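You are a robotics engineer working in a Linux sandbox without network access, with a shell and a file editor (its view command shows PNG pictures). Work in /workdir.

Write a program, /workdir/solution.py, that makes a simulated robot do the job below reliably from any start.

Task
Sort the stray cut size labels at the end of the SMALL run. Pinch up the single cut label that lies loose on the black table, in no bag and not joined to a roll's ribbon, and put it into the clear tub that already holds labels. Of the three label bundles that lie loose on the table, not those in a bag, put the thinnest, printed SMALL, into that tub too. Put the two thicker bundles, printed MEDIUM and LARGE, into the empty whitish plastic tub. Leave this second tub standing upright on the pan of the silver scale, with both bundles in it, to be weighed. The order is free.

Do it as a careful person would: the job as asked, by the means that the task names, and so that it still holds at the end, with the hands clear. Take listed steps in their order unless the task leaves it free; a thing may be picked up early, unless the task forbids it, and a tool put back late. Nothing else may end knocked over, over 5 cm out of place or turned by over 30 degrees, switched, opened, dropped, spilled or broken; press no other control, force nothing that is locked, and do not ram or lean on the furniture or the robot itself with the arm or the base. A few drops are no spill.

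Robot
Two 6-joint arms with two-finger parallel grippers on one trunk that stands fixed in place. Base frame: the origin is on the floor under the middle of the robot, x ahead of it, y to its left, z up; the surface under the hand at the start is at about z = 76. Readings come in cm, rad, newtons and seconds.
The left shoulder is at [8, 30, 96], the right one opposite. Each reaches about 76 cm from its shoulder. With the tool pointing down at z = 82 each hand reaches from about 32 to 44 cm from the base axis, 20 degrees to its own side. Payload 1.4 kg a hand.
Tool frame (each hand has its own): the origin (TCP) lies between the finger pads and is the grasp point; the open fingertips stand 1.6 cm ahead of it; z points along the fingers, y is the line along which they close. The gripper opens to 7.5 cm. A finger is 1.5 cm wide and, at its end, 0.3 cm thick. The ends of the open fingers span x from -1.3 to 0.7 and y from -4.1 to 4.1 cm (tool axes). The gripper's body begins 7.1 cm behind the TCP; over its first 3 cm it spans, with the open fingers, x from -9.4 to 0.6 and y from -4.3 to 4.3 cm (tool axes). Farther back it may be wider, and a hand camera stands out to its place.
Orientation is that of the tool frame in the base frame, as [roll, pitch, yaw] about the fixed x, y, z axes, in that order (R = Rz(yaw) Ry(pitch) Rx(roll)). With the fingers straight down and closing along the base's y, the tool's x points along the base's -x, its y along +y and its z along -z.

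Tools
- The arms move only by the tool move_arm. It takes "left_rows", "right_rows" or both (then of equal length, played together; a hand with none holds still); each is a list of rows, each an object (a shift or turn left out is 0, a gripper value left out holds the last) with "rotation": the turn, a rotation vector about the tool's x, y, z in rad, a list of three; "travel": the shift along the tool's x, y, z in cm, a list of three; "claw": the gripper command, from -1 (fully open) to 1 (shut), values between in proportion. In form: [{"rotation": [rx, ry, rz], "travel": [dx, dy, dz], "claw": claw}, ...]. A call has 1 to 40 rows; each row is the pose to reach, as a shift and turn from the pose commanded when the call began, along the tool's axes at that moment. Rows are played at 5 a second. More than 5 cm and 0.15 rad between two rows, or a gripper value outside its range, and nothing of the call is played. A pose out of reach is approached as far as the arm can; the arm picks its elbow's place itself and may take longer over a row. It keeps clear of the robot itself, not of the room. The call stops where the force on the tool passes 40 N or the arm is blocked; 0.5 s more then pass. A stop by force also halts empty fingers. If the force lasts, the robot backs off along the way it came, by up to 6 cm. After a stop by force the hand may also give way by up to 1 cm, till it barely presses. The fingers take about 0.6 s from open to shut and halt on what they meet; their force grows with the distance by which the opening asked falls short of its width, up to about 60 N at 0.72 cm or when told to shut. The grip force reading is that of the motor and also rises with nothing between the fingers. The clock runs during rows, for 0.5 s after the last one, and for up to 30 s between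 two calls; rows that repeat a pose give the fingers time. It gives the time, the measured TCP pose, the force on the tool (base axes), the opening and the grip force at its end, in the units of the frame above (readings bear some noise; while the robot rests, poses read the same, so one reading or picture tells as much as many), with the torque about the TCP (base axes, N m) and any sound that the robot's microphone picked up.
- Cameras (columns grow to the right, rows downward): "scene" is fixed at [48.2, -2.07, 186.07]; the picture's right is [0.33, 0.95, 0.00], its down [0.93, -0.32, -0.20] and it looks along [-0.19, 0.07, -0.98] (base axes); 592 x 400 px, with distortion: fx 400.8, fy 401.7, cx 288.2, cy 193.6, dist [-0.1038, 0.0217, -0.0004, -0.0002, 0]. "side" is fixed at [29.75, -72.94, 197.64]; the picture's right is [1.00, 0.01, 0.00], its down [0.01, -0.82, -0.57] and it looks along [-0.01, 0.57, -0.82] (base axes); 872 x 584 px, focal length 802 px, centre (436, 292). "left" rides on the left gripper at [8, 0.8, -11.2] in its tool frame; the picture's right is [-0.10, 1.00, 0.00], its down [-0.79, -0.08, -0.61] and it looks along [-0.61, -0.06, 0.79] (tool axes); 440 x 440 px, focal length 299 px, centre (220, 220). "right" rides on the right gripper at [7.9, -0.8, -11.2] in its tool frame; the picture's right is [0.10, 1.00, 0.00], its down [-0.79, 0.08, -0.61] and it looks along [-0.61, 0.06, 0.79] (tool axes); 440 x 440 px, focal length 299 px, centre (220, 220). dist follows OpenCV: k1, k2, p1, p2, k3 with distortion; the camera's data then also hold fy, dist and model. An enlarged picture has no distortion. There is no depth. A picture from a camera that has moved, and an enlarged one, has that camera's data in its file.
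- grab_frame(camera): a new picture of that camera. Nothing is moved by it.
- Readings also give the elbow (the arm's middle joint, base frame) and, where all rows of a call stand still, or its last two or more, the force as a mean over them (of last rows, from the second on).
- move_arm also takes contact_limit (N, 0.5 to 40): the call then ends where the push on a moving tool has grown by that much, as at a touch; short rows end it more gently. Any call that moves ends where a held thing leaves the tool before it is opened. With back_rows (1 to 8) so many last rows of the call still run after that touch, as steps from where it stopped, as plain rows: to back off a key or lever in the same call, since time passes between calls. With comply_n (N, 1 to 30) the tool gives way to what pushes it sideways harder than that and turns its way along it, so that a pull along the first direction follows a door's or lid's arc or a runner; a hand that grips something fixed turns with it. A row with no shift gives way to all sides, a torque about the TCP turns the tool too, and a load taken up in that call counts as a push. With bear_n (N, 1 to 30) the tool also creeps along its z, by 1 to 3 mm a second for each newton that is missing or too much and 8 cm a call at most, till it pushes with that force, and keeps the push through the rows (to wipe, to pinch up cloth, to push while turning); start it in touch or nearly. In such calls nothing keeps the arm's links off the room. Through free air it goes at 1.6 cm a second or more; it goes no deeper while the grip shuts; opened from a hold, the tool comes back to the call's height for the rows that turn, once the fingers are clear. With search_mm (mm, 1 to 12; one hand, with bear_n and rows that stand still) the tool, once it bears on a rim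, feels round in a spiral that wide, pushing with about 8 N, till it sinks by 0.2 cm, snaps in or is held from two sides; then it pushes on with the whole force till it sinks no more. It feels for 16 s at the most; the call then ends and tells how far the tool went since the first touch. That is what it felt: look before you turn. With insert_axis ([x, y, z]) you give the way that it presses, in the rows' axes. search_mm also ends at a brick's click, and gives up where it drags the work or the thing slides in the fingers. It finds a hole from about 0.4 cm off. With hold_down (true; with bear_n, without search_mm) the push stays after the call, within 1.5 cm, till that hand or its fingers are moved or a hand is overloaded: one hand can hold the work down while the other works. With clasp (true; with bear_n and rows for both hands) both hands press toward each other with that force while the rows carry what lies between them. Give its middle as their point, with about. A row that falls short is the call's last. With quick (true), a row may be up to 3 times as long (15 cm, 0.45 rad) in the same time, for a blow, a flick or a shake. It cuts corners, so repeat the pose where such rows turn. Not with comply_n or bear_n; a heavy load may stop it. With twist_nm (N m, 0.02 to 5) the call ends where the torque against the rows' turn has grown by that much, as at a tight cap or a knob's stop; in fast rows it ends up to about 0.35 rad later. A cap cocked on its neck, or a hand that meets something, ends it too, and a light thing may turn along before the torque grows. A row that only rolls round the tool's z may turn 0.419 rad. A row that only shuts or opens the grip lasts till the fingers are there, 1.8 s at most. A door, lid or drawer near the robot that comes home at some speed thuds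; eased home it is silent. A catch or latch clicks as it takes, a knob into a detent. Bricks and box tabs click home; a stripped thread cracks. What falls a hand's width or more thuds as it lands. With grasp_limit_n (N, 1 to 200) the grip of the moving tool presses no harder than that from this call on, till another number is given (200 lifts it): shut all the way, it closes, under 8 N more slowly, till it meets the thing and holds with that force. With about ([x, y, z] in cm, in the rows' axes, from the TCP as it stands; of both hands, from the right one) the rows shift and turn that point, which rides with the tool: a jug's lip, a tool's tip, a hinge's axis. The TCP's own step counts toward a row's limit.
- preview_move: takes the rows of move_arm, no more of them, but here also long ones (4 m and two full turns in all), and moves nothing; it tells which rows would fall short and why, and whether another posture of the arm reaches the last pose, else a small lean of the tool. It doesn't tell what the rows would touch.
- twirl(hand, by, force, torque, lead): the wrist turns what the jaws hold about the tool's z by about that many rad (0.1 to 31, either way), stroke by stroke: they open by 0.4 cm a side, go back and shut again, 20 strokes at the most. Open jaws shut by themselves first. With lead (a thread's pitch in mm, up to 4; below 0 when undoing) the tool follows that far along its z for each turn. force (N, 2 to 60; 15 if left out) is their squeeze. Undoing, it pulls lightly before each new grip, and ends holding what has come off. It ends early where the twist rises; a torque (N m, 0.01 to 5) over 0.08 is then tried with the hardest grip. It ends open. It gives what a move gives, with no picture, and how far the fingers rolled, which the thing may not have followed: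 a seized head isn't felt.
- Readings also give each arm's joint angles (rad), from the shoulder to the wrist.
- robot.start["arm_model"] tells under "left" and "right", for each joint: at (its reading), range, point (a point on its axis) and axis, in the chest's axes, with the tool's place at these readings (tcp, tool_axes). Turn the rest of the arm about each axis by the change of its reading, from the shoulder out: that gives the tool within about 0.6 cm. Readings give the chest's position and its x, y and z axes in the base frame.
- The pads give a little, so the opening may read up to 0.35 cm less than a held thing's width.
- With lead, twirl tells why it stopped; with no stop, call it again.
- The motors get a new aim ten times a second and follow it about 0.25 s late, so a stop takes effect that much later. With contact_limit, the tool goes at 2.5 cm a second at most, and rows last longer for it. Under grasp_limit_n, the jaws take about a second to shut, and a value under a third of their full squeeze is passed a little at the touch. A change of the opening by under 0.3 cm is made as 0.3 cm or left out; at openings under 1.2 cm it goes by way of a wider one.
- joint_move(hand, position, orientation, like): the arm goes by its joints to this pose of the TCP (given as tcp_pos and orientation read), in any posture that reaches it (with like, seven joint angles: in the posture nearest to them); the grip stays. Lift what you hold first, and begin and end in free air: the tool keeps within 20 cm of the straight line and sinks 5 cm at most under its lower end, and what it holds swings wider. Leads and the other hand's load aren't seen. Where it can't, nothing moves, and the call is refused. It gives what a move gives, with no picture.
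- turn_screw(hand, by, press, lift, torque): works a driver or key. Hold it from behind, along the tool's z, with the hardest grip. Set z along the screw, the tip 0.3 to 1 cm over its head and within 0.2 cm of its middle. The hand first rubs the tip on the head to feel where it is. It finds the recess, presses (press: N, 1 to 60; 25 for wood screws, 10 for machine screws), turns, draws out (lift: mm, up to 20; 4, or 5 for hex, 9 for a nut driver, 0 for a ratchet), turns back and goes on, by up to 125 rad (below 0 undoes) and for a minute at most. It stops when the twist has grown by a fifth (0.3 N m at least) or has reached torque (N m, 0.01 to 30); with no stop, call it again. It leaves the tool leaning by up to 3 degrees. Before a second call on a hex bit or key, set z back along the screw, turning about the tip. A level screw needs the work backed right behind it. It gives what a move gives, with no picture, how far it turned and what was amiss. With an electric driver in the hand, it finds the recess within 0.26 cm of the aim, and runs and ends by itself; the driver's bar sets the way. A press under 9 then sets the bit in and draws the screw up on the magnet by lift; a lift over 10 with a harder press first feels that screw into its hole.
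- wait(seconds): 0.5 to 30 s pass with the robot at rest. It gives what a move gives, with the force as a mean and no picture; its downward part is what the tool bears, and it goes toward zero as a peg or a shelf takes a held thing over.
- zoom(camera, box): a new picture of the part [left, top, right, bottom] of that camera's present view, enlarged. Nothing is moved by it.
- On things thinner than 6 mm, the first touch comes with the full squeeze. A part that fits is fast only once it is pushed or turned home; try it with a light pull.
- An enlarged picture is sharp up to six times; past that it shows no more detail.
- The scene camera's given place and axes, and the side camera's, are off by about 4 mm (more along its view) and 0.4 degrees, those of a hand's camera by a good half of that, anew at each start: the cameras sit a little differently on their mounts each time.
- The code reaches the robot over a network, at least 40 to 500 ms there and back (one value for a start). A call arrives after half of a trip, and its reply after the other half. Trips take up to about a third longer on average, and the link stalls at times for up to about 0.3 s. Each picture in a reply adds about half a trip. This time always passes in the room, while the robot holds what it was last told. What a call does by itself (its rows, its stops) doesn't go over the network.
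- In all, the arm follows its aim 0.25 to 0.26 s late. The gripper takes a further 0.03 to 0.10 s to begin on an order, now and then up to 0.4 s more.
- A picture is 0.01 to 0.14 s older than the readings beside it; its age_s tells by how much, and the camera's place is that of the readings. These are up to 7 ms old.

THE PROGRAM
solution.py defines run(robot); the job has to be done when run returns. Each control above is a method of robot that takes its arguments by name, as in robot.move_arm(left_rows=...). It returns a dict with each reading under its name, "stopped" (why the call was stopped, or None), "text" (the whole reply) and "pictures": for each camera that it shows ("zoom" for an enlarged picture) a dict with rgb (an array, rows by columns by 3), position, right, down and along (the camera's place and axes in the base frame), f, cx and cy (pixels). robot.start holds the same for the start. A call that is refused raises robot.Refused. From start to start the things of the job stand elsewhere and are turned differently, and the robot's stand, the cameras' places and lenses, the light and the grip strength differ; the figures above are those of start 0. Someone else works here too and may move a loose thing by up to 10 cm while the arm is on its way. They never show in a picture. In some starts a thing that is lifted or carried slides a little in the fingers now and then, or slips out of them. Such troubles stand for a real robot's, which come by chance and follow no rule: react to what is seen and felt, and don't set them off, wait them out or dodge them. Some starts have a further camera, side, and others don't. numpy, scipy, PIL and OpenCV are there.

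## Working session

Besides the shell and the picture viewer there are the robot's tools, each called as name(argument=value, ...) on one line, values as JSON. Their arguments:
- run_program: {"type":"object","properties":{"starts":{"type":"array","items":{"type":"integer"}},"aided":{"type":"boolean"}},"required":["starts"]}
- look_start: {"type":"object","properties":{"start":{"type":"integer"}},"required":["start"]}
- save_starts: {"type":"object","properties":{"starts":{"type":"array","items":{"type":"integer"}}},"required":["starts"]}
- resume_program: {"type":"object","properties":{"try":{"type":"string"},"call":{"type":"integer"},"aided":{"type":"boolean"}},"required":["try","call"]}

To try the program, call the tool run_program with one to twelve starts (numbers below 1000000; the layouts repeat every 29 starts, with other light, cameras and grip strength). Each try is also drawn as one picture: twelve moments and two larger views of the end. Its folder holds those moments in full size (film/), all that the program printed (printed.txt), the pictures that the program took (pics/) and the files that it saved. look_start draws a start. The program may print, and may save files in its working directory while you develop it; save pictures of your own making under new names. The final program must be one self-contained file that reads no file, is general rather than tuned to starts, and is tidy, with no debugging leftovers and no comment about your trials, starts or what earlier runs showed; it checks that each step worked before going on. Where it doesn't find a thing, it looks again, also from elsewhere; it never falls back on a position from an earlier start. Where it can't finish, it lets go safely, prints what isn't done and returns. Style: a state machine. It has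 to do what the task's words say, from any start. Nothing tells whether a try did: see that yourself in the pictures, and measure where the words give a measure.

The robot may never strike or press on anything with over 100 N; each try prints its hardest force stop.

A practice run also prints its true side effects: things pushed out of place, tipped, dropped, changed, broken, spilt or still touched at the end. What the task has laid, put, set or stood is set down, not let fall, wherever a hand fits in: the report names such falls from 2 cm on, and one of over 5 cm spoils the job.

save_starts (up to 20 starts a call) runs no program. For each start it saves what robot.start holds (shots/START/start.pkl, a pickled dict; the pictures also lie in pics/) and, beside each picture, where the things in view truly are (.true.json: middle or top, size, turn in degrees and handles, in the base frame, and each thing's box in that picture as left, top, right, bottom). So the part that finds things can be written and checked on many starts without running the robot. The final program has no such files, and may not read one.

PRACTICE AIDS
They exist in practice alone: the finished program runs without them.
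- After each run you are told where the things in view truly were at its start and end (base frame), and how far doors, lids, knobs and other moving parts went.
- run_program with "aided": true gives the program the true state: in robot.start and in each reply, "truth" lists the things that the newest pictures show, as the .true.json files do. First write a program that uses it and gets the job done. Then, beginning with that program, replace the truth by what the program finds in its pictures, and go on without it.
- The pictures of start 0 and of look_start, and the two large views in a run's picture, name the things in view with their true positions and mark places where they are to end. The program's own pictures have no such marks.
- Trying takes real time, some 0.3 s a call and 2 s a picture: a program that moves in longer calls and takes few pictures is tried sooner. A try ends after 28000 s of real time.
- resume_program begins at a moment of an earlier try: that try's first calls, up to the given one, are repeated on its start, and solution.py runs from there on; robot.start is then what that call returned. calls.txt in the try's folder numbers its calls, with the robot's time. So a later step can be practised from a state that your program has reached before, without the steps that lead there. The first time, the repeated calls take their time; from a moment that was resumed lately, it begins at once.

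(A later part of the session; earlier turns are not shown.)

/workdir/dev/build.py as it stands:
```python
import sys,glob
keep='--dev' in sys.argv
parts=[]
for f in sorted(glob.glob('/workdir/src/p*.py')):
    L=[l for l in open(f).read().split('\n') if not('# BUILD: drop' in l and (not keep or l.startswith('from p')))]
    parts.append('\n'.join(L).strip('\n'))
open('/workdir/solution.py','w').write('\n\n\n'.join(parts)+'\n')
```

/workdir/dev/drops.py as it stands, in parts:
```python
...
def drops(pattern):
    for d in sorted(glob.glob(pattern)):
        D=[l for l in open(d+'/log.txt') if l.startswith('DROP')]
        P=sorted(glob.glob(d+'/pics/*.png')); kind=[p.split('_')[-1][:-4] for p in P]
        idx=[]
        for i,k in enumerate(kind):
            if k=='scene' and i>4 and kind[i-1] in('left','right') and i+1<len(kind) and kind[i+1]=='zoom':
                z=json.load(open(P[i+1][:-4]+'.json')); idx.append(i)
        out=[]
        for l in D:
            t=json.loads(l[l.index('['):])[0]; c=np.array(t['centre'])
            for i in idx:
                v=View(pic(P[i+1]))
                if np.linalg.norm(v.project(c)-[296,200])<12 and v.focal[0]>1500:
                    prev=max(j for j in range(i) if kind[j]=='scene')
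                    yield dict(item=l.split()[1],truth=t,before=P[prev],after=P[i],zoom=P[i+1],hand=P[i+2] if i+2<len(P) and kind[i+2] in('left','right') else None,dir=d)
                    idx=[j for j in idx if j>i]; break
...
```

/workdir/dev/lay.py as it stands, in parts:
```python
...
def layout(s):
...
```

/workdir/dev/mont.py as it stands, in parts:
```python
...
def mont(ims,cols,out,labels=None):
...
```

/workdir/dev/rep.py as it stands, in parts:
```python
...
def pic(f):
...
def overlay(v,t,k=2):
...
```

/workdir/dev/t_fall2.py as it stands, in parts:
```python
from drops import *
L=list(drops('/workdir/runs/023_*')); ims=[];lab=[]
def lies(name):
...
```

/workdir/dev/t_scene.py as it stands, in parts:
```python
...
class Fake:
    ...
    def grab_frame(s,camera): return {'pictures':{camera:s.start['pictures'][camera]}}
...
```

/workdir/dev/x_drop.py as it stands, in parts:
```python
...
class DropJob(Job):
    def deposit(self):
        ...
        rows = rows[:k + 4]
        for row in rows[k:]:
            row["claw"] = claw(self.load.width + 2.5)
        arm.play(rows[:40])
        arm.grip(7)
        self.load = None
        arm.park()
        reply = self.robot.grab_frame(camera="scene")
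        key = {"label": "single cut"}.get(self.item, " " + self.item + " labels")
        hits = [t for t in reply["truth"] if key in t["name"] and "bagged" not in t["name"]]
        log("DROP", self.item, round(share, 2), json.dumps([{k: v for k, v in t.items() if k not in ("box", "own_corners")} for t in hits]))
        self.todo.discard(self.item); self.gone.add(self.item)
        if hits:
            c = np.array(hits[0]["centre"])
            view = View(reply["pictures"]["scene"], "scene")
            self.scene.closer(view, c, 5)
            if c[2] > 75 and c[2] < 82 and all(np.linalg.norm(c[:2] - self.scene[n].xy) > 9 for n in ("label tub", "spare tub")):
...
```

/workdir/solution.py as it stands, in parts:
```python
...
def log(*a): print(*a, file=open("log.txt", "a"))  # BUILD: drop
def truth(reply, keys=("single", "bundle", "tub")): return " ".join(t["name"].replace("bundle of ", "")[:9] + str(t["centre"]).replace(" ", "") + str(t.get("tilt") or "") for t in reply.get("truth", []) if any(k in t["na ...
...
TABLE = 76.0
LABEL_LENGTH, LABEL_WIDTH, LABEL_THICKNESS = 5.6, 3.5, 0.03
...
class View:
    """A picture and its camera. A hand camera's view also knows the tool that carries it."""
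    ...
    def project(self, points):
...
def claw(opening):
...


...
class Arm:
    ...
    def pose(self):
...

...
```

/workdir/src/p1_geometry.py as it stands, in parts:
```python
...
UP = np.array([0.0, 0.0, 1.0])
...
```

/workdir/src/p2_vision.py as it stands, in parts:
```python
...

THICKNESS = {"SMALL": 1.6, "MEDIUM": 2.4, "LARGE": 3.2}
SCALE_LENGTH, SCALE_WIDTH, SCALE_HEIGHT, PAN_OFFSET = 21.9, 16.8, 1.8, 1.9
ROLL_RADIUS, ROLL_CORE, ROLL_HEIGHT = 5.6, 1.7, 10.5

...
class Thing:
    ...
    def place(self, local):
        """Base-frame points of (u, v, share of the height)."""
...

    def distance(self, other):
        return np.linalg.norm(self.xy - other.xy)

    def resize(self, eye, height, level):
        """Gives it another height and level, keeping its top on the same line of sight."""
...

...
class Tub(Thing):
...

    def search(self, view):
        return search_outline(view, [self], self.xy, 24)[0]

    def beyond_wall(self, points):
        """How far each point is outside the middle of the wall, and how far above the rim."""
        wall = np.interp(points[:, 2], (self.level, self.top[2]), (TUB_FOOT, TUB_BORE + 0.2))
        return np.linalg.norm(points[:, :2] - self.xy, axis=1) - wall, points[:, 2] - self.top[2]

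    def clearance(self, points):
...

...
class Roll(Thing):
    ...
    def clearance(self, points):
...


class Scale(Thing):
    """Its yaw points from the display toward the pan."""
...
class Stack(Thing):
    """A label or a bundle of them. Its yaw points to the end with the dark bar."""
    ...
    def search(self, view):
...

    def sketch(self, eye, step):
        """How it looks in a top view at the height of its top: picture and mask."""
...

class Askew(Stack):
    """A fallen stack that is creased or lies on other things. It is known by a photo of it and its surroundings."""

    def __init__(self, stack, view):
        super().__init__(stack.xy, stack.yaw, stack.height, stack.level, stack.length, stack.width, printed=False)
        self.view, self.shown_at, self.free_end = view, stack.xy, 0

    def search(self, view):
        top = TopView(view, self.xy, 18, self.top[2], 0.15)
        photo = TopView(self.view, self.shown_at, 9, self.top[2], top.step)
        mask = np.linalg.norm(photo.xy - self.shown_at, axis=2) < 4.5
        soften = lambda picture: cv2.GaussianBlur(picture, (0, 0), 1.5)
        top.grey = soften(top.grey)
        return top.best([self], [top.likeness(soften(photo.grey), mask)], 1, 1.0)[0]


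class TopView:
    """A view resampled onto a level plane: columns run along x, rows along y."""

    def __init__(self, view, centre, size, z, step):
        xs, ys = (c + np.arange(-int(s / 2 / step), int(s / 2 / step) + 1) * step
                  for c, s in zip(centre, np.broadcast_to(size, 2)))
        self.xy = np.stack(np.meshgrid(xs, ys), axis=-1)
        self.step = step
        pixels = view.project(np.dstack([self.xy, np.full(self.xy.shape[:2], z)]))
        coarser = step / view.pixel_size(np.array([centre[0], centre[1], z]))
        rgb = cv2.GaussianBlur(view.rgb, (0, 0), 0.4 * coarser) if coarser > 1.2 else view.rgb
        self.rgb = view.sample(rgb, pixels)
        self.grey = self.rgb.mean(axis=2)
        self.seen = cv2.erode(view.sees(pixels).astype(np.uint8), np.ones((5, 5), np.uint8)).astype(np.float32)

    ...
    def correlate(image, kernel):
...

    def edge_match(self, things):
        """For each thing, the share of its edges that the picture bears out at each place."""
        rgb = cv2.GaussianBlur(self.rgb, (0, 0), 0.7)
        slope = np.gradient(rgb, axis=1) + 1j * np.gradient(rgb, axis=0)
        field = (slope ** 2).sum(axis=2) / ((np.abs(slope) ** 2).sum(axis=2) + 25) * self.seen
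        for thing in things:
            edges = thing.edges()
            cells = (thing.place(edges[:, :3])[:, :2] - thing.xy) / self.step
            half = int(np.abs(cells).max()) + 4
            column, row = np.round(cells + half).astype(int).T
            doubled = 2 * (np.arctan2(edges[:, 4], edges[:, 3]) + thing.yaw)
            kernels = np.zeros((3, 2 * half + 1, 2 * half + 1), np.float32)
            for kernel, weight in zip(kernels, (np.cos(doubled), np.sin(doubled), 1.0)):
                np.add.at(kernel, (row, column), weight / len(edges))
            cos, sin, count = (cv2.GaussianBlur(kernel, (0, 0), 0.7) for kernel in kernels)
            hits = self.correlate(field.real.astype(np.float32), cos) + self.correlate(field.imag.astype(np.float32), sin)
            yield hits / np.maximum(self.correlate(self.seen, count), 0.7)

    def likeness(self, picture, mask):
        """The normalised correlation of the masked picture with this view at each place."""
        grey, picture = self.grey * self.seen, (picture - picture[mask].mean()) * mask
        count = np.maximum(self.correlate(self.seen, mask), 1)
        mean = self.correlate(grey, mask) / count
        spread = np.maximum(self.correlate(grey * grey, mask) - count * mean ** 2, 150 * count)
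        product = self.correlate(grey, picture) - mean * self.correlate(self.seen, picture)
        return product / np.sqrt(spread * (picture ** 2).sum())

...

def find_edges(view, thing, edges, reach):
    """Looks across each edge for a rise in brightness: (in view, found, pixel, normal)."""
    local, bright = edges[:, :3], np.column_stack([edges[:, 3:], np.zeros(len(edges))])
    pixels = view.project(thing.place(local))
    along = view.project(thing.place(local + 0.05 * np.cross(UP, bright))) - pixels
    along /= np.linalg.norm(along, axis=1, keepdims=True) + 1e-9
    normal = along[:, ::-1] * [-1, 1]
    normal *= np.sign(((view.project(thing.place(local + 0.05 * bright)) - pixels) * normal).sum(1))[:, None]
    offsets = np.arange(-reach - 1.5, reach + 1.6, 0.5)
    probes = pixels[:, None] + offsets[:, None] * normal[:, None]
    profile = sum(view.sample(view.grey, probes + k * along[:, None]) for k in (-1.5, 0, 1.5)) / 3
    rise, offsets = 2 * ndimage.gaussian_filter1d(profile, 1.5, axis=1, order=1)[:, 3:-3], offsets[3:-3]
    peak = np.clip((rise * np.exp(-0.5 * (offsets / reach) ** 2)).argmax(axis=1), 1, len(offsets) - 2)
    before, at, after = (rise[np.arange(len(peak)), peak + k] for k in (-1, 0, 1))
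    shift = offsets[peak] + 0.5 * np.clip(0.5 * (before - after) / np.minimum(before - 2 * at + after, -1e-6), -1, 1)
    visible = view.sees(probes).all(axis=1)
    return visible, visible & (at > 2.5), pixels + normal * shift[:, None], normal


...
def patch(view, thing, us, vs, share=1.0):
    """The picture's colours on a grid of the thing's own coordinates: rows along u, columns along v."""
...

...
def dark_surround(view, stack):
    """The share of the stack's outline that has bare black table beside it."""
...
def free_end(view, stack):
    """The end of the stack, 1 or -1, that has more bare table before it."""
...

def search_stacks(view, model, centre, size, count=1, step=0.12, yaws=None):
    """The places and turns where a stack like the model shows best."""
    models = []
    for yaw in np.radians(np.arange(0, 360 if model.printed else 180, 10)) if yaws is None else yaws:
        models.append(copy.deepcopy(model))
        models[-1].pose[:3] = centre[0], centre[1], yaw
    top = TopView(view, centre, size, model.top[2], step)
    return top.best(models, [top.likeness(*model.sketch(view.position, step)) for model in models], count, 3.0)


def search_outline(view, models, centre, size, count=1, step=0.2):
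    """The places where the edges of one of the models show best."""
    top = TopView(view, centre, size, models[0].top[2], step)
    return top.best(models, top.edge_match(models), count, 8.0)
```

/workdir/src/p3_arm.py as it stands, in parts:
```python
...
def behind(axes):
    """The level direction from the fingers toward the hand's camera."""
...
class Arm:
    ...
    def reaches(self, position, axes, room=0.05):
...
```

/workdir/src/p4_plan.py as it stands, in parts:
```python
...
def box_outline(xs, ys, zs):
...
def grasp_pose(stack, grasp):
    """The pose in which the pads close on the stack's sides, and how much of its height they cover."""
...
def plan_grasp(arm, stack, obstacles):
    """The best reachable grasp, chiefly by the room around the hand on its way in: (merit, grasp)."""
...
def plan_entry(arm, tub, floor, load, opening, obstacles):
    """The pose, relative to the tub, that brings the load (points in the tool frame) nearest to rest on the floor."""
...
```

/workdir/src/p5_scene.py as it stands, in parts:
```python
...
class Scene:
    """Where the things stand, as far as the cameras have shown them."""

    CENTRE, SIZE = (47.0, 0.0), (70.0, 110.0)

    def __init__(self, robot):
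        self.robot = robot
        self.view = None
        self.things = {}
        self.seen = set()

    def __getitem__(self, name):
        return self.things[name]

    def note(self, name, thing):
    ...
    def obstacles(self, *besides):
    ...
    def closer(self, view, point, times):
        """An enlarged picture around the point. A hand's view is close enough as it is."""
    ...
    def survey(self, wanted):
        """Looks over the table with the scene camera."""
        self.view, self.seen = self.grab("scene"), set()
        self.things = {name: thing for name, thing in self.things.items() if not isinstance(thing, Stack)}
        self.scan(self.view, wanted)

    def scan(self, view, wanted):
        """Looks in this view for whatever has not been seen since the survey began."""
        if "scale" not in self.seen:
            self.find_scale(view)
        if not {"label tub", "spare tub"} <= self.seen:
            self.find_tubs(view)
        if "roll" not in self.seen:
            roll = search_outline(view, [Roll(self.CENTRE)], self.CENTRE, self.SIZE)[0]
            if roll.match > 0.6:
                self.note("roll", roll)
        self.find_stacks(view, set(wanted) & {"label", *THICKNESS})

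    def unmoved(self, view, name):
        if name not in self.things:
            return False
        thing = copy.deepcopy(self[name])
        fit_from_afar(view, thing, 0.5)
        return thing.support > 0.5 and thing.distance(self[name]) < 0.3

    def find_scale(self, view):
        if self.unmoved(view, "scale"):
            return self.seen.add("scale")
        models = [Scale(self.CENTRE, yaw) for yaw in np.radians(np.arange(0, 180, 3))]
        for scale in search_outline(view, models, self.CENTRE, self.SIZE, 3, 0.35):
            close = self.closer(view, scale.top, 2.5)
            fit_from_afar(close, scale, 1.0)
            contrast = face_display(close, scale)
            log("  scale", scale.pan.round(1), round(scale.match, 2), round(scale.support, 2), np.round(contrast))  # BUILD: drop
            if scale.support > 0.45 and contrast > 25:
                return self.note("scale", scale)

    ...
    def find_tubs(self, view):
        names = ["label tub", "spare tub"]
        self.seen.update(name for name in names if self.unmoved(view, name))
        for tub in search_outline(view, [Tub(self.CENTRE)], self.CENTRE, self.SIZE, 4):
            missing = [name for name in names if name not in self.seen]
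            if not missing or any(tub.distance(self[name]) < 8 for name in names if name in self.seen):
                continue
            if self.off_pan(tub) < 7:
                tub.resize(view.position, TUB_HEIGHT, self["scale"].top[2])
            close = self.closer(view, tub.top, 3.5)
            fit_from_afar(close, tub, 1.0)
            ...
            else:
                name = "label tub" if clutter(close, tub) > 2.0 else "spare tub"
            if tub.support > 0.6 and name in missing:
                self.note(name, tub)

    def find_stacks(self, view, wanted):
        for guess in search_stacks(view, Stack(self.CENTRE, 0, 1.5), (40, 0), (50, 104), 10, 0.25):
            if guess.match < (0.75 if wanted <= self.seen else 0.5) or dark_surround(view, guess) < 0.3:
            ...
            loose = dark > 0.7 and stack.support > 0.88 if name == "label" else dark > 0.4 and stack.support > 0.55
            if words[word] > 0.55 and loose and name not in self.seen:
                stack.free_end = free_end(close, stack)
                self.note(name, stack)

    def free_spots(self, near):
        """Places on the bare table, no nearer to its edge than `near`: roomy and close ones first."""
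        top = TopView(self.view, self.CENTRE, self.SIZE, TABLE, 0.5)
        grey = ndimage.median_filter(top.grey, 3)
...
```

View /workdir/v/m.png

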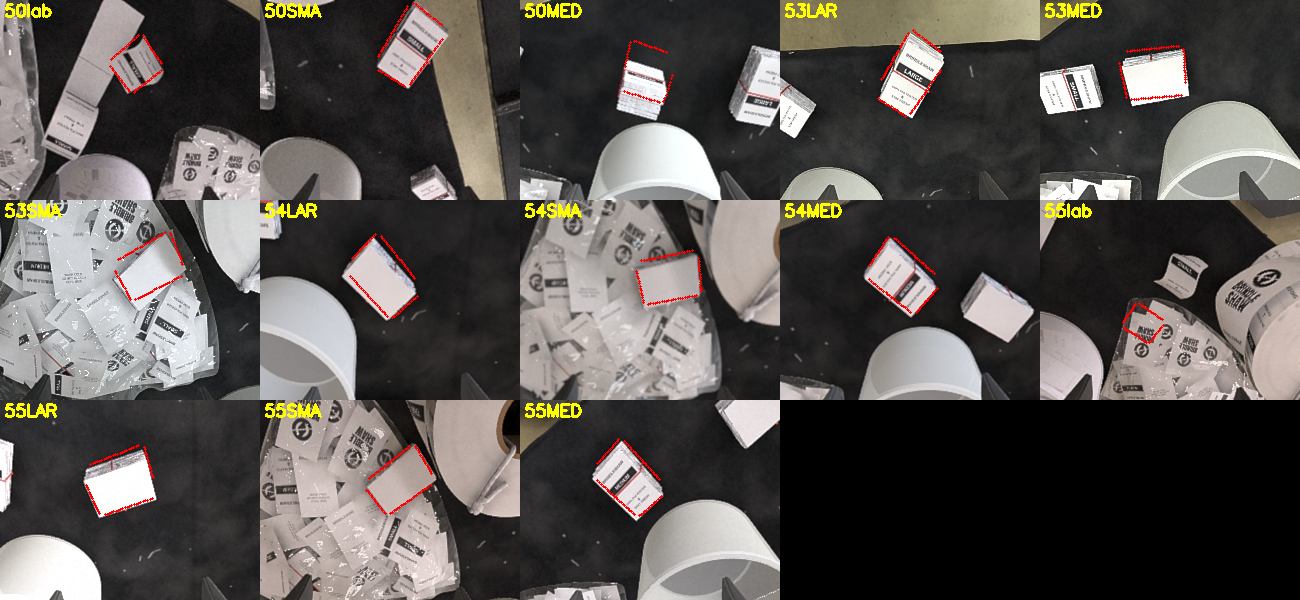

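```bash
cd /workdir && python3 - <<'E'
p='src/p2_vision.py'; s=open(p).read()
s=s[:s.index("class Askew(Stack):")]+s[s.index("class TopView:"):]
s=s.replace('''    def search(self, view):
        return search_stacks(view, self, self.xy, 17, yaws=self.yaw + np.radians(np.arange(-12, 13, 4)))[0]
''','''    def search(self, view):
        """Where it shows best. A blank one is easily mistaken, so near places are preferred for it."""
        models = self.turned(self.xy, self.yaw + np.radians(np.arange(-12, 13, 4)))
        top = TopView(view, self.xy, 17, self.top[2], 0.12)
        remote = 0 if self.printed else 0.04 * np.linalg.norm(top.xy - self.xy, axis=2)
        return top.best(models, top.sketch_match(models, view.position) - remote, 1, 3.0)[0]
''')
old=s[s.index("    def likeness("):s.index("def find_edges(")]
new='''    def sketch_match(self, stacks, eye):
        """For each stack, the normalised correlation of its sketch with the picture at each place."""
        grey, matches = self.grey * self.seen, []
        for stack in stacks:
            picture, mask = stack.sketch(eye, self.step)
            picture = (picture - picture[mask].mean()) * mask
            count = np.maximum(self.correlate(self.seen, mask), 1)
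            mean = self.correlate(grey, mask) / count
            spread = np.maximum(self.correlate(grey * grey, mask) - count * mean ** 2, 150 * count)
            product = self.correlate(grey, picture) - mean * self.correlate(self.seen, picture)
            matches.append(product / np.sqrt(spread * (picture ** 2).sum()))
        return np.array(matches)

    def peaks(self, score, count, apart):
        """The cells with the highest score that lie so far apart, best first."""
        score = score.copy()
        for _ in range(count):
            cell = np.unravel_index(score.argmax(), score.shape)
            yield cell
            score[np.linalg.norm(self.xy - self.xy[cell], axis=2) < apart] = -1

    def best(self, things, matches, count, apart):
        """Copies of the things at the best-matching places, best first."""
        found = []
        for cell in self.peaks(matches.max(axis=0), count, apart):
            scores = matches[:, cell[0], cell[1]]
            thing = copy.deepcopy(things[scores.argmax()])
            thing.pose[:2], thing.match = self.xy[cell], float(scores.max())
            found.append(thing)
        return found

    def covered_by(self, thing):
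        """The cells where the camera sees the thing."""
        sight = np.dstack([self.xy, np.full(self.grey.shape, self.z)]).reshape(-1, 3) - self.eye
        gaps = [thing.clearance(self.eye + sight * (z - self.eye[2]) / (self.z - self.eye[2]))
                for z in np.linspace(thing.level, thing.top[2], 5)]
        return (np.min(gaps, axis=0) < 0.4).reshape(self.grey.shape)


'''
s=s.replace(old,new)
s=s.replace("        self.step = step\n","        self.step, self.z, self.eye = step, z, view.position\n")
s=s.replace("def sketch_match(self, stacks, eye):","def sketch_match(self, stacks):").replace("stack.sketch(eye, self.step)","stack.sketch(self.eye, self.step)").replace("top.sketch_match(models, view.position)","top.sketch_match(models)")
s=s.replace('''* self.seen
        for thing in things:
            edges = thing.edges()''','''* self.seen
        matches = []
        for thing in things:
            edges = thing.edges()''')
s=s.replace('''            yield hits / np.maximum(self.correlate(self.seen, count), 0.7)
''','''            matches.append(hits / np.maximum(self.correlate(self.seen, count), 0.7))
        return np.array(matches)
''')
s=s.replace('''    def distance(self, other):''','''    def turned(self, xy, yaws):
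        """Copies of it at that place, one for each yaw."""
        copies = [copy.deepcopy(self) for _ in yaws]
        for thing, yaw in zip(copies, yaws):
            thing.pose[:3] = xy[0], xy[1], yaw
        return copies

    def distance(self, other):''')
old=s[s.index("def search_stacks("):s.index("def search_outline(")]
new='''def search_stacks(view, model, centre, size, count=1, step=0.12):
    """The places and turns where a stack like the model shows best."""
    models = model.turned(centre, np.radians(np.arange(0, 360, 10)))
    top = TopView(view, centre, size, model.top[2], step)
    return top.best(models, top.sketch_match(models), count, 3.0)


def search_fallen(view, name, point):
    """The outline near the point that best fits the item, lying on any face or, if it is the label, creased."""
    if name == "label":
        shapes = [(length, LABEL_WIDTH, 0.4) for length in (3.0, 3.8, 4.4, 5.0, LABEL_LENGTH)]
    else:
        shapes = [(LABEL_LENGTH, LABEL_WIDTH, THICKNESS[name]), (LABEL_LENGTH, THICKNESS[name], LABEL_WIDTH),
                  (LABEL_WIDTH, THICKNESS[name], LABEL_LENGTH)]
    found = []
    for length, width, height in shapes:
        models = Stack(point, 0, height, TABLE, length, width, False).turned(point, np.radians(np.arange(0, 180, 4)))
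        top = TopView(view, point, 14, TABLE + height, 0.1)
        found += top.best(models, top.edge_match(models) - 0.03 * ((top.xy - point) ** 2).sum(axis=2), 1, 3.0)
    stack = max(found, key=lambda stack: stack.match * (stack.length + stack.width) ** 0.3)
    if name == "label" and stack.length < 4:
        face = patch(view, stack, np.linspace(-1.2, 1.2, 25), np.linspace(-1.2, 1.2, 25)).mean(axis=2)
        stack.pose[2] += np.pi / 2 * (face.mean(axis=0).std() > face.mean(axis=1).std())
    if name == "label" or dark_surround(view, stack) < 0.5:
        stack.roughness, stack.slack[4] = 0.35, 0.001 if name == "label" else 0.8
    stack.free_end = free_end(view, stack) if stack.length == LABEL_LENGTH else 0
    return stack


'''
s=s.replace(old,new)
open(p,'w').write(s)

p='src/p5_scene.py'; s=open(p).read()
s=s.replace('''    CENTRE, SIZE = (47.0, 0.0), (70.0, 110.0)
''','''    CENTRE, SIZE = (47.0, 0.0), (70.0, 110.0)
    NEAR_CENTRE, NEAR_SIZE = (42.0, 0.0), (50.0, 104.0)
''')
s=s.replace('''        self.seen = set()

''','''        self.seen = set()
        self.last_seen = {}

''')
s=s.replace('''        self.scan(self.view, wanted)
''','''        self.scan(self.view, wanted)
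        self.last_seen.update({name: (self.view, dict(self.things)) for name in self.seen & ITEMS})
        for name in sorted(set(wanted) & set(self.last_seen) - self.seen):
            self.find_fallen(name)
''')
s=s.replace('set(wanted) & {"label", *THICKNESS}','set(wanted) & ITEMS')
s=s.replace('(40, 0), (50, 104), 10, 0.25','self.NEAR_CENTRE, self.NEAR_SIZE, 10, 0.25')
s=s.replace("return thing.support > 0.5 and thing.distance","return thing.support > 0.45 and thing.distance")
s=s.replace("if tub.support > 0.6 and name in missing","if tub.support > 0.42 and name in missing")
s=s.replace('''        models = [Scale(self.CENTRE, yaw) for yaw in np.radians(np.arange(0, 180, 3))]
''','''        models = Scale(self.CENTRE).turned(self.CENTRE, np.radians(np.arange(0, 180, 3)))
''')
s=s.replace('''    def free_spots(''','''    def find_fallen(self, name):
        """Looks for an item where the picture has changed since it last lay with its print up."""
        view, things = self.last_seen[name]
        before, now = (TopView(each, self.NEAR_CENTRE, self.NEAR_SIZE, TABLE + 1.5, 0.3) for each in (view, self.view))
        black = np.percentile(now.grey, 30)
        before.grey[now.covered_by(things[name])] = black
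        change = np.abs(now.grey - before.grey) * (now.grey > black + 30)
        for other in self.seen:
            if other not in things or self[other].distance(things[other]) > 0.7:
                change[now.covered_by(self[other])] = 0
        amount, found = cv2.GaussianBlur(change, (0, 0), 1.3 / now.step), []
        for cell in now.peaks(amount, 3, 4.0):
            point = np.append(now.xy[cell], now.z)
            if amount[cell] < 15 or any(thing.clearance(point[None])[0] < 0 for thing in self.obstacles("scale")):
                continue
            stack = search_fallen(self.closer(self.view, point, 5), name, point[:2])
            log("  fallen", name, point.round(1), round(amount[cell]), stack.pose.round(1), stack.length, stack.width, round(stack.match, 2), np.median(change[now.covered_by(stack)]).round())  # BUILD: drop
            if stack.match > 0.45 and np.median(change[now.covered_by(stack)]) > 12:
                found.append(stack)
        if found:
            self.note(name, max(found, key=lambda stack: stack.match))

    def free_spots(''')
open(p,'w').write(s)
p='src/p2_vision.py'; s=open(p).read()
s=s.replace('''"LARGE": 3.2}
''','''"LARGE": 3.2}
ITEMS = {"label", *THICKNESS}
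''')
open(p,'w').write(s)
E
python3 dev/build.py --dev; cat > dev/t_fall3.py <<'E'
from drops import *
import solution
solution.log=print
L=list(drops('/workdir/runs/023_*')); ims=[];lab=[]
key={'SMALL':'SMALL','MEDIUM':'MEDIU','LARGE':'LARGE','label':'single cu'}
for x in L:
    c=np.array(x['truth']['centre']); z=View(pic(x['zoom']))
    sc=Scene(None); sc.view=View(pic(x['after']))
    sc.closer=lambda v,p,t: z if np.linalg.norm(p[:2]-c[:2])<6 else v
    txt=open(x['dir']+'/log.txt').read(); txt=txt[:txt.index('DROP '+x['item'])]
    m=re.findall(r'  stack %s \[(.*?)\]'%x['item'],txt); xy=np.array(m[0 if x['item']=='label' else -1].split(),float)
    b=View(pic(x['before'])); old=search_stacks(b,Stack(xy,0,THICKNESS.get(x['item'],0.03)),xy,10,1,0.2)[0]
    sc.last_seen[x['item']]=(b,{x['item']:old})
    print(x['dir'][-2:],x['item'],c,x['truth'].get('tilt'))
    sc.find_fallen(x['item'])
    im=overlay(z,sc[x['item']],1) if x['item'] in sc.seen else z.rgb[:,:,::-1].astype(np.uint8)
    if x['item'] in sc.seen:
        t=sc[x['item']]; p=z.project(t.place([[-1,0,1],[1,0,1]])).astype(int); cv2.line(im,tuple(p[0].tolist()),tuple(p[1].tolist()),(0,255,0),1)
    ims.append(im[100:300,196:396]); lab.append(x['dir'][-2:]+x['item'][:3])
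mont(ims,6,'/workdir/v/m.png',lab)
E
cd dev && python3 t_fall3.py | sed 's/  */ /g'
```

```text
50 label [ 36.1 -21.6 76.5] None
 fallen label [ 36.9 -23.4 77.5] 73 [ 36.7 -23.5 2.6 0.4 76. ] 3.8 3.5 0.73 79.0
50 SMALL [29.9 11.4 76.8] 0
 fallen SMALL [31.5 9.9 77.5] 101 [30.6 9.3 0.6 1.6 76. ] 5.6 3.5 0.83 56.0
 fallen SMALL [28.8 6.9 77.5] 24 [29.8 7. 2.2 5.6 76. ] 3.5 1.6 0.74 18.0
50 MEDIUM [36.3 23.7 78.8] 90
 fallen MEDIUM [36.3 22.8 77.5] 108 [36.9 21.4 1. 5.6 76. ] 3.5 2.4 0.84 80.0
 fallen MEDIUM [37.2 18.9 77.5] 19 [36.9 21.4 1. 5.6 76. ] 3.5 2.4 0.72 80.0
50 LARGE [48.2 19.5 78. ] 180
 fallen LARGE [48.3 19.2 77.5] 50 [48.5 17.3 2. 5.6 76. ] 3.5 3.2 0.73 22.0
51 label [ 42.7 -27.3 76.9] None
 fallen label [ 43.5 -26.7 77.5] 85 [ 44. -27.3 2.6 0.4 76. ] 3.8 3.5 0.75 81.0
52 label [ 43.2 -20.7 76.5] None
 fallen label [ 43.5 -20.4 77.5] 103 [ 44. -20.7 2.2 0.4 76. ] 3.8 3.5 0.89 131.0
53 label [ 47.1 -20.1 86.8] None
 fallen label [ 47.1 -24.9 77.5] 53 [ 46.4 -24.8 2.3 0.4 76. ] 3.8 3.5 0.63 56.0
 fallen label [ 53.1 -19.8 77.5] 27 [ 53.1 -19. 1.5 0.4 76. ] 5.0 3.5 0.38 20.0
53 LARGE [30.4 32.5 77.6] 0
 fallen LARGE [31.8 31.5 77.5] 120 [31.2 31.9 2.6 3.2 76. ] 5.6 3.5 0.83 90.0
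 fallen LARGE [28.8 34.2 77.5] 39 [31.1 32. 2.6 3.2 76. ] 5.6 3.5 0.53 90.0
 fallen LARGE [27.9 30.3 77.5] 17 [31.1 31.9 2.6 3.2 76. ] 5.6 3.5 0.45 89.0
53 MEDIUM [35.9 19.8 77.2] 180
 fallen MEDIUM [36.6 19.2 77.5] 147 [36.5 19.3 1.3 2.4 76. ] 5.6 3.5 0.91 171.0
 fallen MEDIUM [37.5 23.1 77.5] 30 [36.6 19.4 1.3 2.4 76. ] 5.6 3.5 0.48 171.0
 fallen MEDIUM [34.8 15.6 77.5] 27 [35. 13.2 2.8 5.6 76. ] 3.5 2.4 0.72 1.0
53 SMALL [42.4 -2.4 77.9] 159
 fallen SMALL [42.6 -2.1 77.5] 39 [42.8 -3.1 2.8 1.6 76. ] 5.6 3.5 0.66 29.0
 fallen SMALL [45. 1.2 77.5] 28 [45.2 2.9 1.7 5.6 76. ] 3.5 1.6 0.55 17.0
 fallen SMALL [41.7 -6. 77.5] 24 [42.1 -7.1 0.2 1.6 76. ] 5.6 3.5 0.45 15.0
54 label [ 40.2 -20.6 86. ] None
 fallen label [ 40.5 -21.3 77.5] 35 [ 40. -21.5 1.7 0.4 76. ] 5.6 3.5 0.34 0.0
 fallen label [ 28.8 -22.8 77.5] 16 [ 30.2 -24.3 3. 0.4 76. ] 5.6 3.5 0.63 1.0
54 LARGE [35.8 31.5 77.6] 180
 fallen LARGE [36. 31.8 77.5] 180 [36.1 31.4 0.7 3.2 76. ] 5.6 3.5 0.9 191.0
 fallen LARGE [39. 34.5 77.5] 42 [36.1 31.4 0.7 3.2 76. ] 5.6 3.5 0.36 191.0
 fallen LARGE [34.2 28.2 77.5] 38 [35.2 29.9 0.7 5.6 76. ] 3.5 3.2 0.58 162.0
54 SMALL [36.1 -2.4 77.4] 167
 fallen SMALL [34.8 -1.5 77.5] 51 [36.3 -2.2 2.6 1.6 76. ] 5.6 3.5 0.78 27.0
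 fallen SMALL [36.6 -5.1 77.5] 27 [36.3 -2.2 2.6 1.6 76. ] 5.6 3.5 0.61 27.0
 fallen SMALL [38.7 -0.6 77.5] 27 [36.3 -2.2 2.6 1.6 76. ] 5.6 3.5 0.62 27.0
54 MEDIUM [30.4 23.6 77.2] 0
 fallen MEDIUM [30. 23.4 77.5] 149 [30.6 23.6 0.6 2.4 76. ] 5.6 3.5 0.92 156.0
 fallen MEDIUM [33.6 25.2 77.5] 60 [31.8 23.5 2.1 5.6 76. ] 3.5 2.4 0.72 120.0
 fallen MEDIUM [29.1 19.5 77.5] 17 [29. 21.8 2. 5.6 76. ] 3.5 2.4 0.44 104.0
55 label [ 30.4 -16.9 76.8] None
 fallen label [ 30. -17.4 77.5] 74 [ 30.2 -17.4 3.1 0.4 76. ] 3.0 3.5 0.59 70.0
55 LARGE [31.3 27.6 77.6] 180
 fallen LARGE [31.5 27.3 77.5] 159 [31.2 27.3 1.7 3.2 76. ] 5.6 3.5 0.96 173.0
 fallen LARGE [30.6 31.2 77.5] 38 [31.2 27.3 1.7 3.2 76. ] 5.6 3.5 0.49 173.0
 fallen LARGE [30.6 23.4 77.5] 32 [31.2 27.2 1.7 3.2 76. ] 5.6 3.5 0.52 173.0
55 SMALL [36. -7.3 77.2] 171
 fallen SMALL [35.1 -6.9 77.5] 30 [35.5 -7.6 2.9 1.6 76. ] 5.6 3.5 0.64 18.0
 fallen SMALL [ 36.9 -10.5 77.5] 22 [ 36. -12. 0.1 1.6 76. ] 5.6 3.5 0.53 11.0
 fallen SMALL [39.3 -6.9 77.5] 19 [37.7 -8.1 2.9 1.6 76. ] 5.6 3.5 0.35 19.0
55 MEDIUM [30.8 15.3 77.2] 0
 fallen MEDIUM [31.5 15. 77.5] 123 [30.5 14.9 0.1 2.4 76. ] 5.6 3.5 0.93 142.0
 fallen MEDIUM [27.6 14.1 77.5] 57 [28.6 14.7 1.7 5.6 76. ] 3.5 2.4 0.88 93.0
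 fallen MEDIUM [42. 0.3 77.5] 25 [43.7 1.1 2.6 3.5 76. ] 5.6 2.4 0.33 10.0
```

View /workdir/v/m.png

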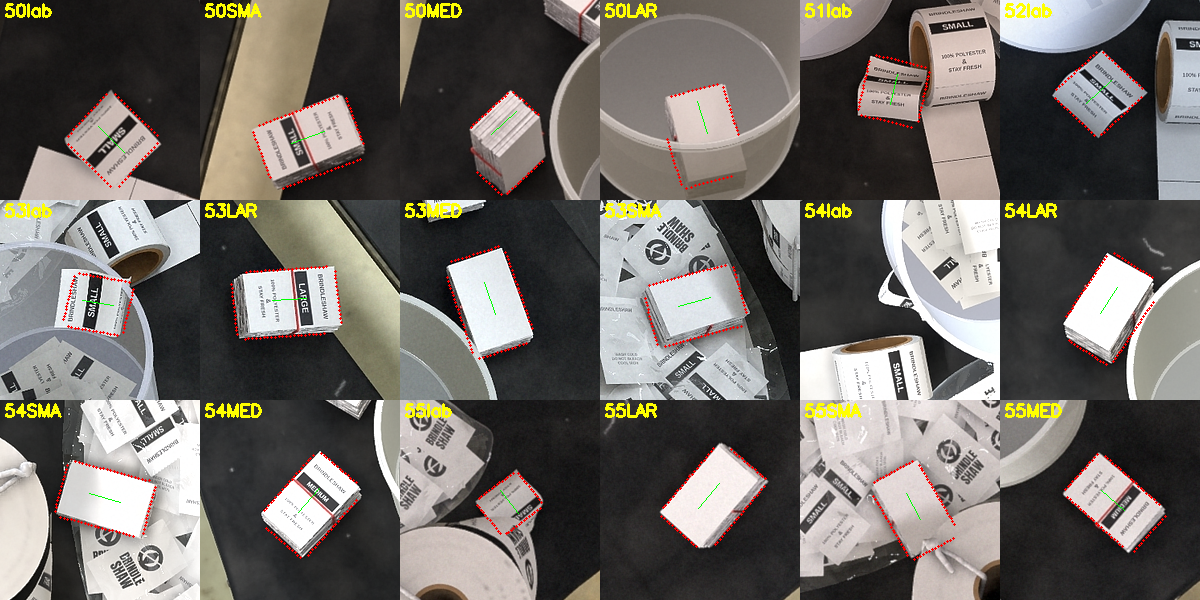

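```bash
cd /workdir && python3 - <<'E'
p='src/p5_scene.py'; s=open(p).read()
old=s[s.index("        amount, found = cv2"):s.index("    def free_spots(")]
new='''        amount = cv2.GaussianBlur(change, (0, 0), 1.3 / now.step)
        for cell in now.peaks(amount, 3, 6.0):
            point = np.append(now.xy[cell], now.z)
            if amount[cell] < 20 or any(thing.clearance(point[None])[0] < 0 for thing in self.obstacles("scale")):
                continue
            stack = search_fallen(self.closer(self.view, point, 5), name, point[:2])
            log("  fallen", name, point.round(1), round(amount[cell]), stack.pose.round(1), stack.length, stack.width, round(stack.match, 2), np.median(change[now.covered_by(stack)]).round())  # BUILD: drop
            if stack.match > 0.5 and np.median(change[now.covered_by(stack)]) > 13:
                return self.note(name, stack)

    def floor_picture(self, tub_name):
        """What the last survey showed of the tub's floor."""
        grid = np.arange(-4.5, 4.6, 0.3)
        return patch(self.view, self[tub_name], grid, grid, 0.15).mean(axis=2)

'''
s=s.replace(old,new)
s=s.replace('''            if words[word] > 0.55 and loose and name not in self.seen:
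                stack.free_end = free_end(close, stack)
                self.note(name, stack)
''','''            if words[word] > 0.55 and loose and name not in self.seen:
                stack.free_end = free_end(close, stack)
                self.note(name, stack)
            elif words[word] > 0.7 and name == "label" and 0.5 < stack.support < 0.8 and dark > 0.55:
                stack.resize(close.position, RIBBON_ROLL_HEIGHT, TABLE)
                self.note("ribbon roll", stack)
''')
s=s.replace("self.things = {name: thing for name, thing in self.things.items() if not isinstance(thing, Stack)}","self.things = {name: thing for name, thing in self.things.items() if name not in ITEMS}")
open(p,'w').write(s)
p='src/p2_vision.py'; s=open(p).read()
s=s.replace("ROLL_RADIUS, ROLL_CORE, ROLL_HEIGHT = 5.6, 1.7, 10.5","ROLL_RADIUS, ROLL_CORE, ROLL_HEIGHT, RIBBON_ROLL_HEIGHT = 5.6, 1.7, 10.5, 5.4")
open(p,'w').write(s)
E
python3 dev/build.py --dev; cat > dev/t_stir.py <<'E'
from drops import *
import solution
solution.log=lambda *a:None
for d in sorted(glob.glob('/workdir/runs/022_*'))+['/workdir/runs/023_start50']:
    P=sorted(glob.glob(d+'/pics/*scene.png'))[1:]
    L=open(d+'/log.txt').read().split('\n'); S=[]; tubs={}; dep=None
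    for i,l in enumerate(L):
        if l.startswith('  empty? 0.0'): dep=item
        if l.startswith('deposit'): item=l.split()[1]
        if l.startswith('survey') or (l.startswith('recover') and not L[i+1].startswith('survey')) :
            for k in L[i+1:]:
                if not k.startswith(' '): break
                m=re.match(r'  tub \[(.*?)\] \S+ (\S+)',k)
                if m and float(m.group(2))>0.45:
                    p=np.array(m.group(1).split(),float); tubs['label tub' if p[1]<0 else 'spare tub']=Tub(p,p[2]-11.8)
            S.append((dep,dict(tubs))); dep=None
    if len(S)!=len(P): print(d,len(S),len(P)); continue
    out=[]
    for k in range(1,min(len(S),7)):
        r=[]
        for n in('label tub','spare tub'):
            f=[]
            for j in(k-1,k):
                sc=Scene(None); sc.view=View(pic(P[j])); sc.things=S[j][1]; f.append(sc.floor_picture(n))
            r.append(round(float(cv2.GaussianBlur(np.abs(f[0]-f[1]),(0,0),4).max())))
        out.append('%s %s'%((S[k][0] or '-')[:3],r))
    print(d[-2:],*out)
E
cd dev && python3 t_stir.py
```

```text
40 lab [34, 3] MED [3, 52] SMA [41, 3] LAR [2, 35] - [2, 3] - [3, 3]
41 lab [40, 2] - [1, 1] - [1, 1] - [1, 1] - [1, 1] - [1, 1]
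42 lab [33, 1] LAR [1, 62] - [1, 1] SMA [49, 1] MED [1, 69] - [1, 40]
43 lab [32, 1] LAR [1, 61] SMA [54, 1] MED [1, 71] - [1, 52]
44 lab [31, 2] LAR [18, 59] SMA [38, 2] MED [2, 24] - [2, 38]
45 lab [23, 1] LAR [1, 59] SMA [30, 1] MED [1, 60] - [1, 80]
46 lab [19, 1] - [2, 2] LAR [2, 44] - [2, 2] MED [2, 47] - [2, 26]
49 lab [43, 2] LAR [2, 66] SMA [52, 2] MED [2, 64] - [2, 61]
/workdir/runs/023_start50 6 10
```

```bash
cd /workdir && cat dev/lay.py; cat > dev/t_pan.py <<'E'
import sys; sys.path.insert(0,'/workdir/dev')
from lay import *
A,lt,sp,roll,sc,B=layout(0)
for w in('LARGE','MEDIUM'):
  b=B[w]; a=A['left']; m,g=plan_grasp(a,b,[]); p,ax,c=grasp_pose(b,g)
  load=(b.place(box_outline((-2.8,2.8),(-1.75,1.75),(0,1)))-p)@ax
  for pan in((59,16.8),(59,26.8),(64,16.8),(64,26.8),(65.5,15)):
    t=Tub(pan,77.8); e=plan_entry(a,t,78.1,load,4.3,[])
    print(w,pan,e and (e.offset.round(1),e.axes[:,2].round(2),round(e.height-THICKNESS[w]/2,1)), a.reaches(t.top+5*behind(e.axes)+8.5*UP,e.axes) if e else '')
a=A['right']
for y in(14,18,22,26,30):
  print(y,[ ''.join('X' if plan_grasp(a,Stack((x,y),yaw,1.6),[])[1] else '.' for yaw in(0,.8,1.6,2.4)) for x in(26,30,35,40,45)])
E
python3 dev/t_pan.py
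```

```text
import sys,time,json,pickle; sys.path.insert(0,'/workdir')
from solution import *
class R: pass
def layout(s):
    r=R(); r.start=pickle.load(open(f'/workdir/shots/{s}/start.pkl','rb'))
    T={}
    for cam in ('scene','side'):
        try: T.update({t['name']:t for t in json.load(open(f'/workdir/shots/{s}/pics/000_{cam}.true.json'))['things']})
        except FileNotFoundError: pass
    g=lambda k:[t for n,t in T.items() if k in n][0]
    lt=Tub(g('label tub')['centre']); sp=Tub(g('spare')['centre']); roll=Roll(lt.xy+[-20.8,18.2]); sc=Scale(np.array(g('scale')['top'][:2])-[0,1.9],np.pi/2)
    B={w:Stack(g(w)['centre'],np.radians(g(w)['yaw']+90),THICKNESS[w]) for w in THICKNESS}
    return {h:Arm(r,h) for h in('left','right')},lt,sp,roll,sc,B
LARGE (59, 16.8) (array([-1.3,  0.3, -7.4]), array([ 0.33, -0.08, -0.94]), np.float64(1.5)) True
LARGE (59, 26.8) (array([-1.3,  0.1, -7.4]), array([ 0.34, -0.02, -0.94]), np.float64(1.5)) True
LARGE (64, 16.8) (array([ 0.8, -0.2, -6.7]), array([ 0.56, -0.13, -0.82]), np.float64(2.4)) True
LARGE (64, 26.8) (array([ 0.9, -0. , -7.8]), array([ 0.53, -0.03, -0.85]), np.float64(1.2)) True
LARGE (65.5, 15) (array([ 0.3, -0.1, -4.7]), array([ 0.6 , -0.15, -0.79]), np.float64(4.4)) True
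MEDIUM (59, 16.8) (array([-1.3,  0.3, -7.4]), array([ 0.33, -0.08, -0.94]), np.float64(2.3)) True
MEDIUM (59, 26.8) (array([-1.3,  0.1, -7.4]), array([ 0.34, -0.02, -0.94]), np.float64(2.3)) True
MEDIUM (64, 16.8) (array([ 0.8, -0.2, -6.7]), array([ 0.56, -0.13, -0.82]), np.float64(3.2)) True
MEDIUM (64, 26.8) (array([ 0.9, -0. , -7.8]), array([ 0.53, -0.03, -0.85]), np.float64(2.0)) True
MEDIUM (65.5, 15) (array([ 0.3, -0.1, -4.7]), array([ 0.6 , -0.15, -0.79]), np.float64(5.1)) True
14 ['XXXX', 'XXXX', 'XXXX', 'XXXX', 'XXXX']
18 ['XXXX', 'XXXX', 'XXXX', 'XXXX', '.XX.']
22 ['XXXX', 'XXXX', 'XXXX', '.XX.', '....']
26 ['X.X.', 'XXX.', '.X..', '....', '....']
30 ['....', '....', '....', '....', '....']
```

```bash
cd /workdir && for f in runs/019*/log.txt runs/022*/log.txt; do echo -n "${f:5:11} "; awk '/rim gripped/{p=1} /^survey/{if(p)exit} p' $f | grep -o 'spare tub\[[^]]*\][0-9]*\|  set.*' | tr '\n' ' ' | sed 's/spare tub//g'; echo; done
```

```text
019_start18 [46.1,31.4,86.4]2 [63.8,27.2,85.0]2   set 0.35 [-1.4, -0.1, 1.2] [64.2,27.2,83.7] 
019_start19 [47.1,17.4,86.1]1 [64.1,21.5,85.0]2   set 0.39 [5.3, -0.6, -0.2] [64.2,21.5,83.7] 
019_start20 [46.4,27.5,86.3]3 [64.1,21.9,85.0]3   set 0.47 [10.4, -2.0, 0.0] [64.2,21.7,83.7] 
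019_start21 [47.3,21.5,86.2]1 [64.2,26.3,85.1]1   set 0.5 [8.0, 0.0, 0.7] [64.3,26.4,83.7] 
019_start22 [47.1,16.2,86.1]1 [63.7,21.0,84.9]1   set 0.35 [8.3, -2.7, -0.1] [63.5,21.0,83.7] 
019_start24 [48.0,22.4,86.4]3 [64.8,27.1,85.1]3   set 0.41 [11.1, 0.3, 2.2] [65.0,27.0,83.7] 
022_start40 [47.6,21.1,86.1]2 [64.4,25.3,85.4]2   set 0.59 [10.1, -2.7, 3.7] [64.9,25.3,83.7] 
022_start41 [46.6,17.5,86.3]1 [63.8,21.6,85.0]1   set 0.48 [4.8, -1.9, -0.1] [64.0,21.6,83.7] 
022_start42 [43.4,22.0,86.5]3 [59.9,27.0,85.2]3   set 0.28 [1.6, -0.8, 1.6] [60.1,27.1,83.7] 
022_start43 [41.8,22.3,86.4]3 [58.9,26.6,85.3]3   set 0.22 [4.3, 0.3, 2.9] [59.0,26.6,83.7] 
022_start44 [46.7,21.7,86.1]1 [63.5,26.6,85.2]2   set 0.48 [1.5, 0.3, 1.4] [63.8,26.5,83.7] 
022_start45 [46.6,11.8,86.1]1 [63.6,16.1,85.0]1   set 0.27 [4.1, -0.5, 3.3] [63.7,16.1,83.7] 
022_start46 [42.3,13.8,86.1]2 [59.7,21.2,85.3]1   set 0.29 [0.8, 0.2, 0.6] [59.8,21.1,83.7] 
022_start49 [46.3,27.5,86.4]2 [63.8,22.0,85.1]2   set 0.45 [3.2, -0.3, 0.7] [64.4,21.9,83.7] 
```

```bash
cd /workdir && python3 dev/build.py --dev && cat >> solution.py <<'E'


def run(robot):
    r = robot.move_arm(left_rows=[{"claw": claw(4.3)}] * 3)
    print(r["left_opening"], r["left_tcp_pos"], r["left_ft_force"], r["left_grip_force"], r["stopped"], truth(r))
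    r = robot.grab_frame(camera="left"); print(truth(r))
    for k in range(3):
        r = robot.move_arm(left_rows=[{"travel": [0.6, 0, -1.2]}])
        print(r["left_opening"], r["left_tcp_pos"], r["left_ft_force"], r["left_grip_force"], r["stopped"])
        r = robot.grab_frame(camera="left"); print(truth(r, ("200", "spare")))
E
```

```text
(no output)
```

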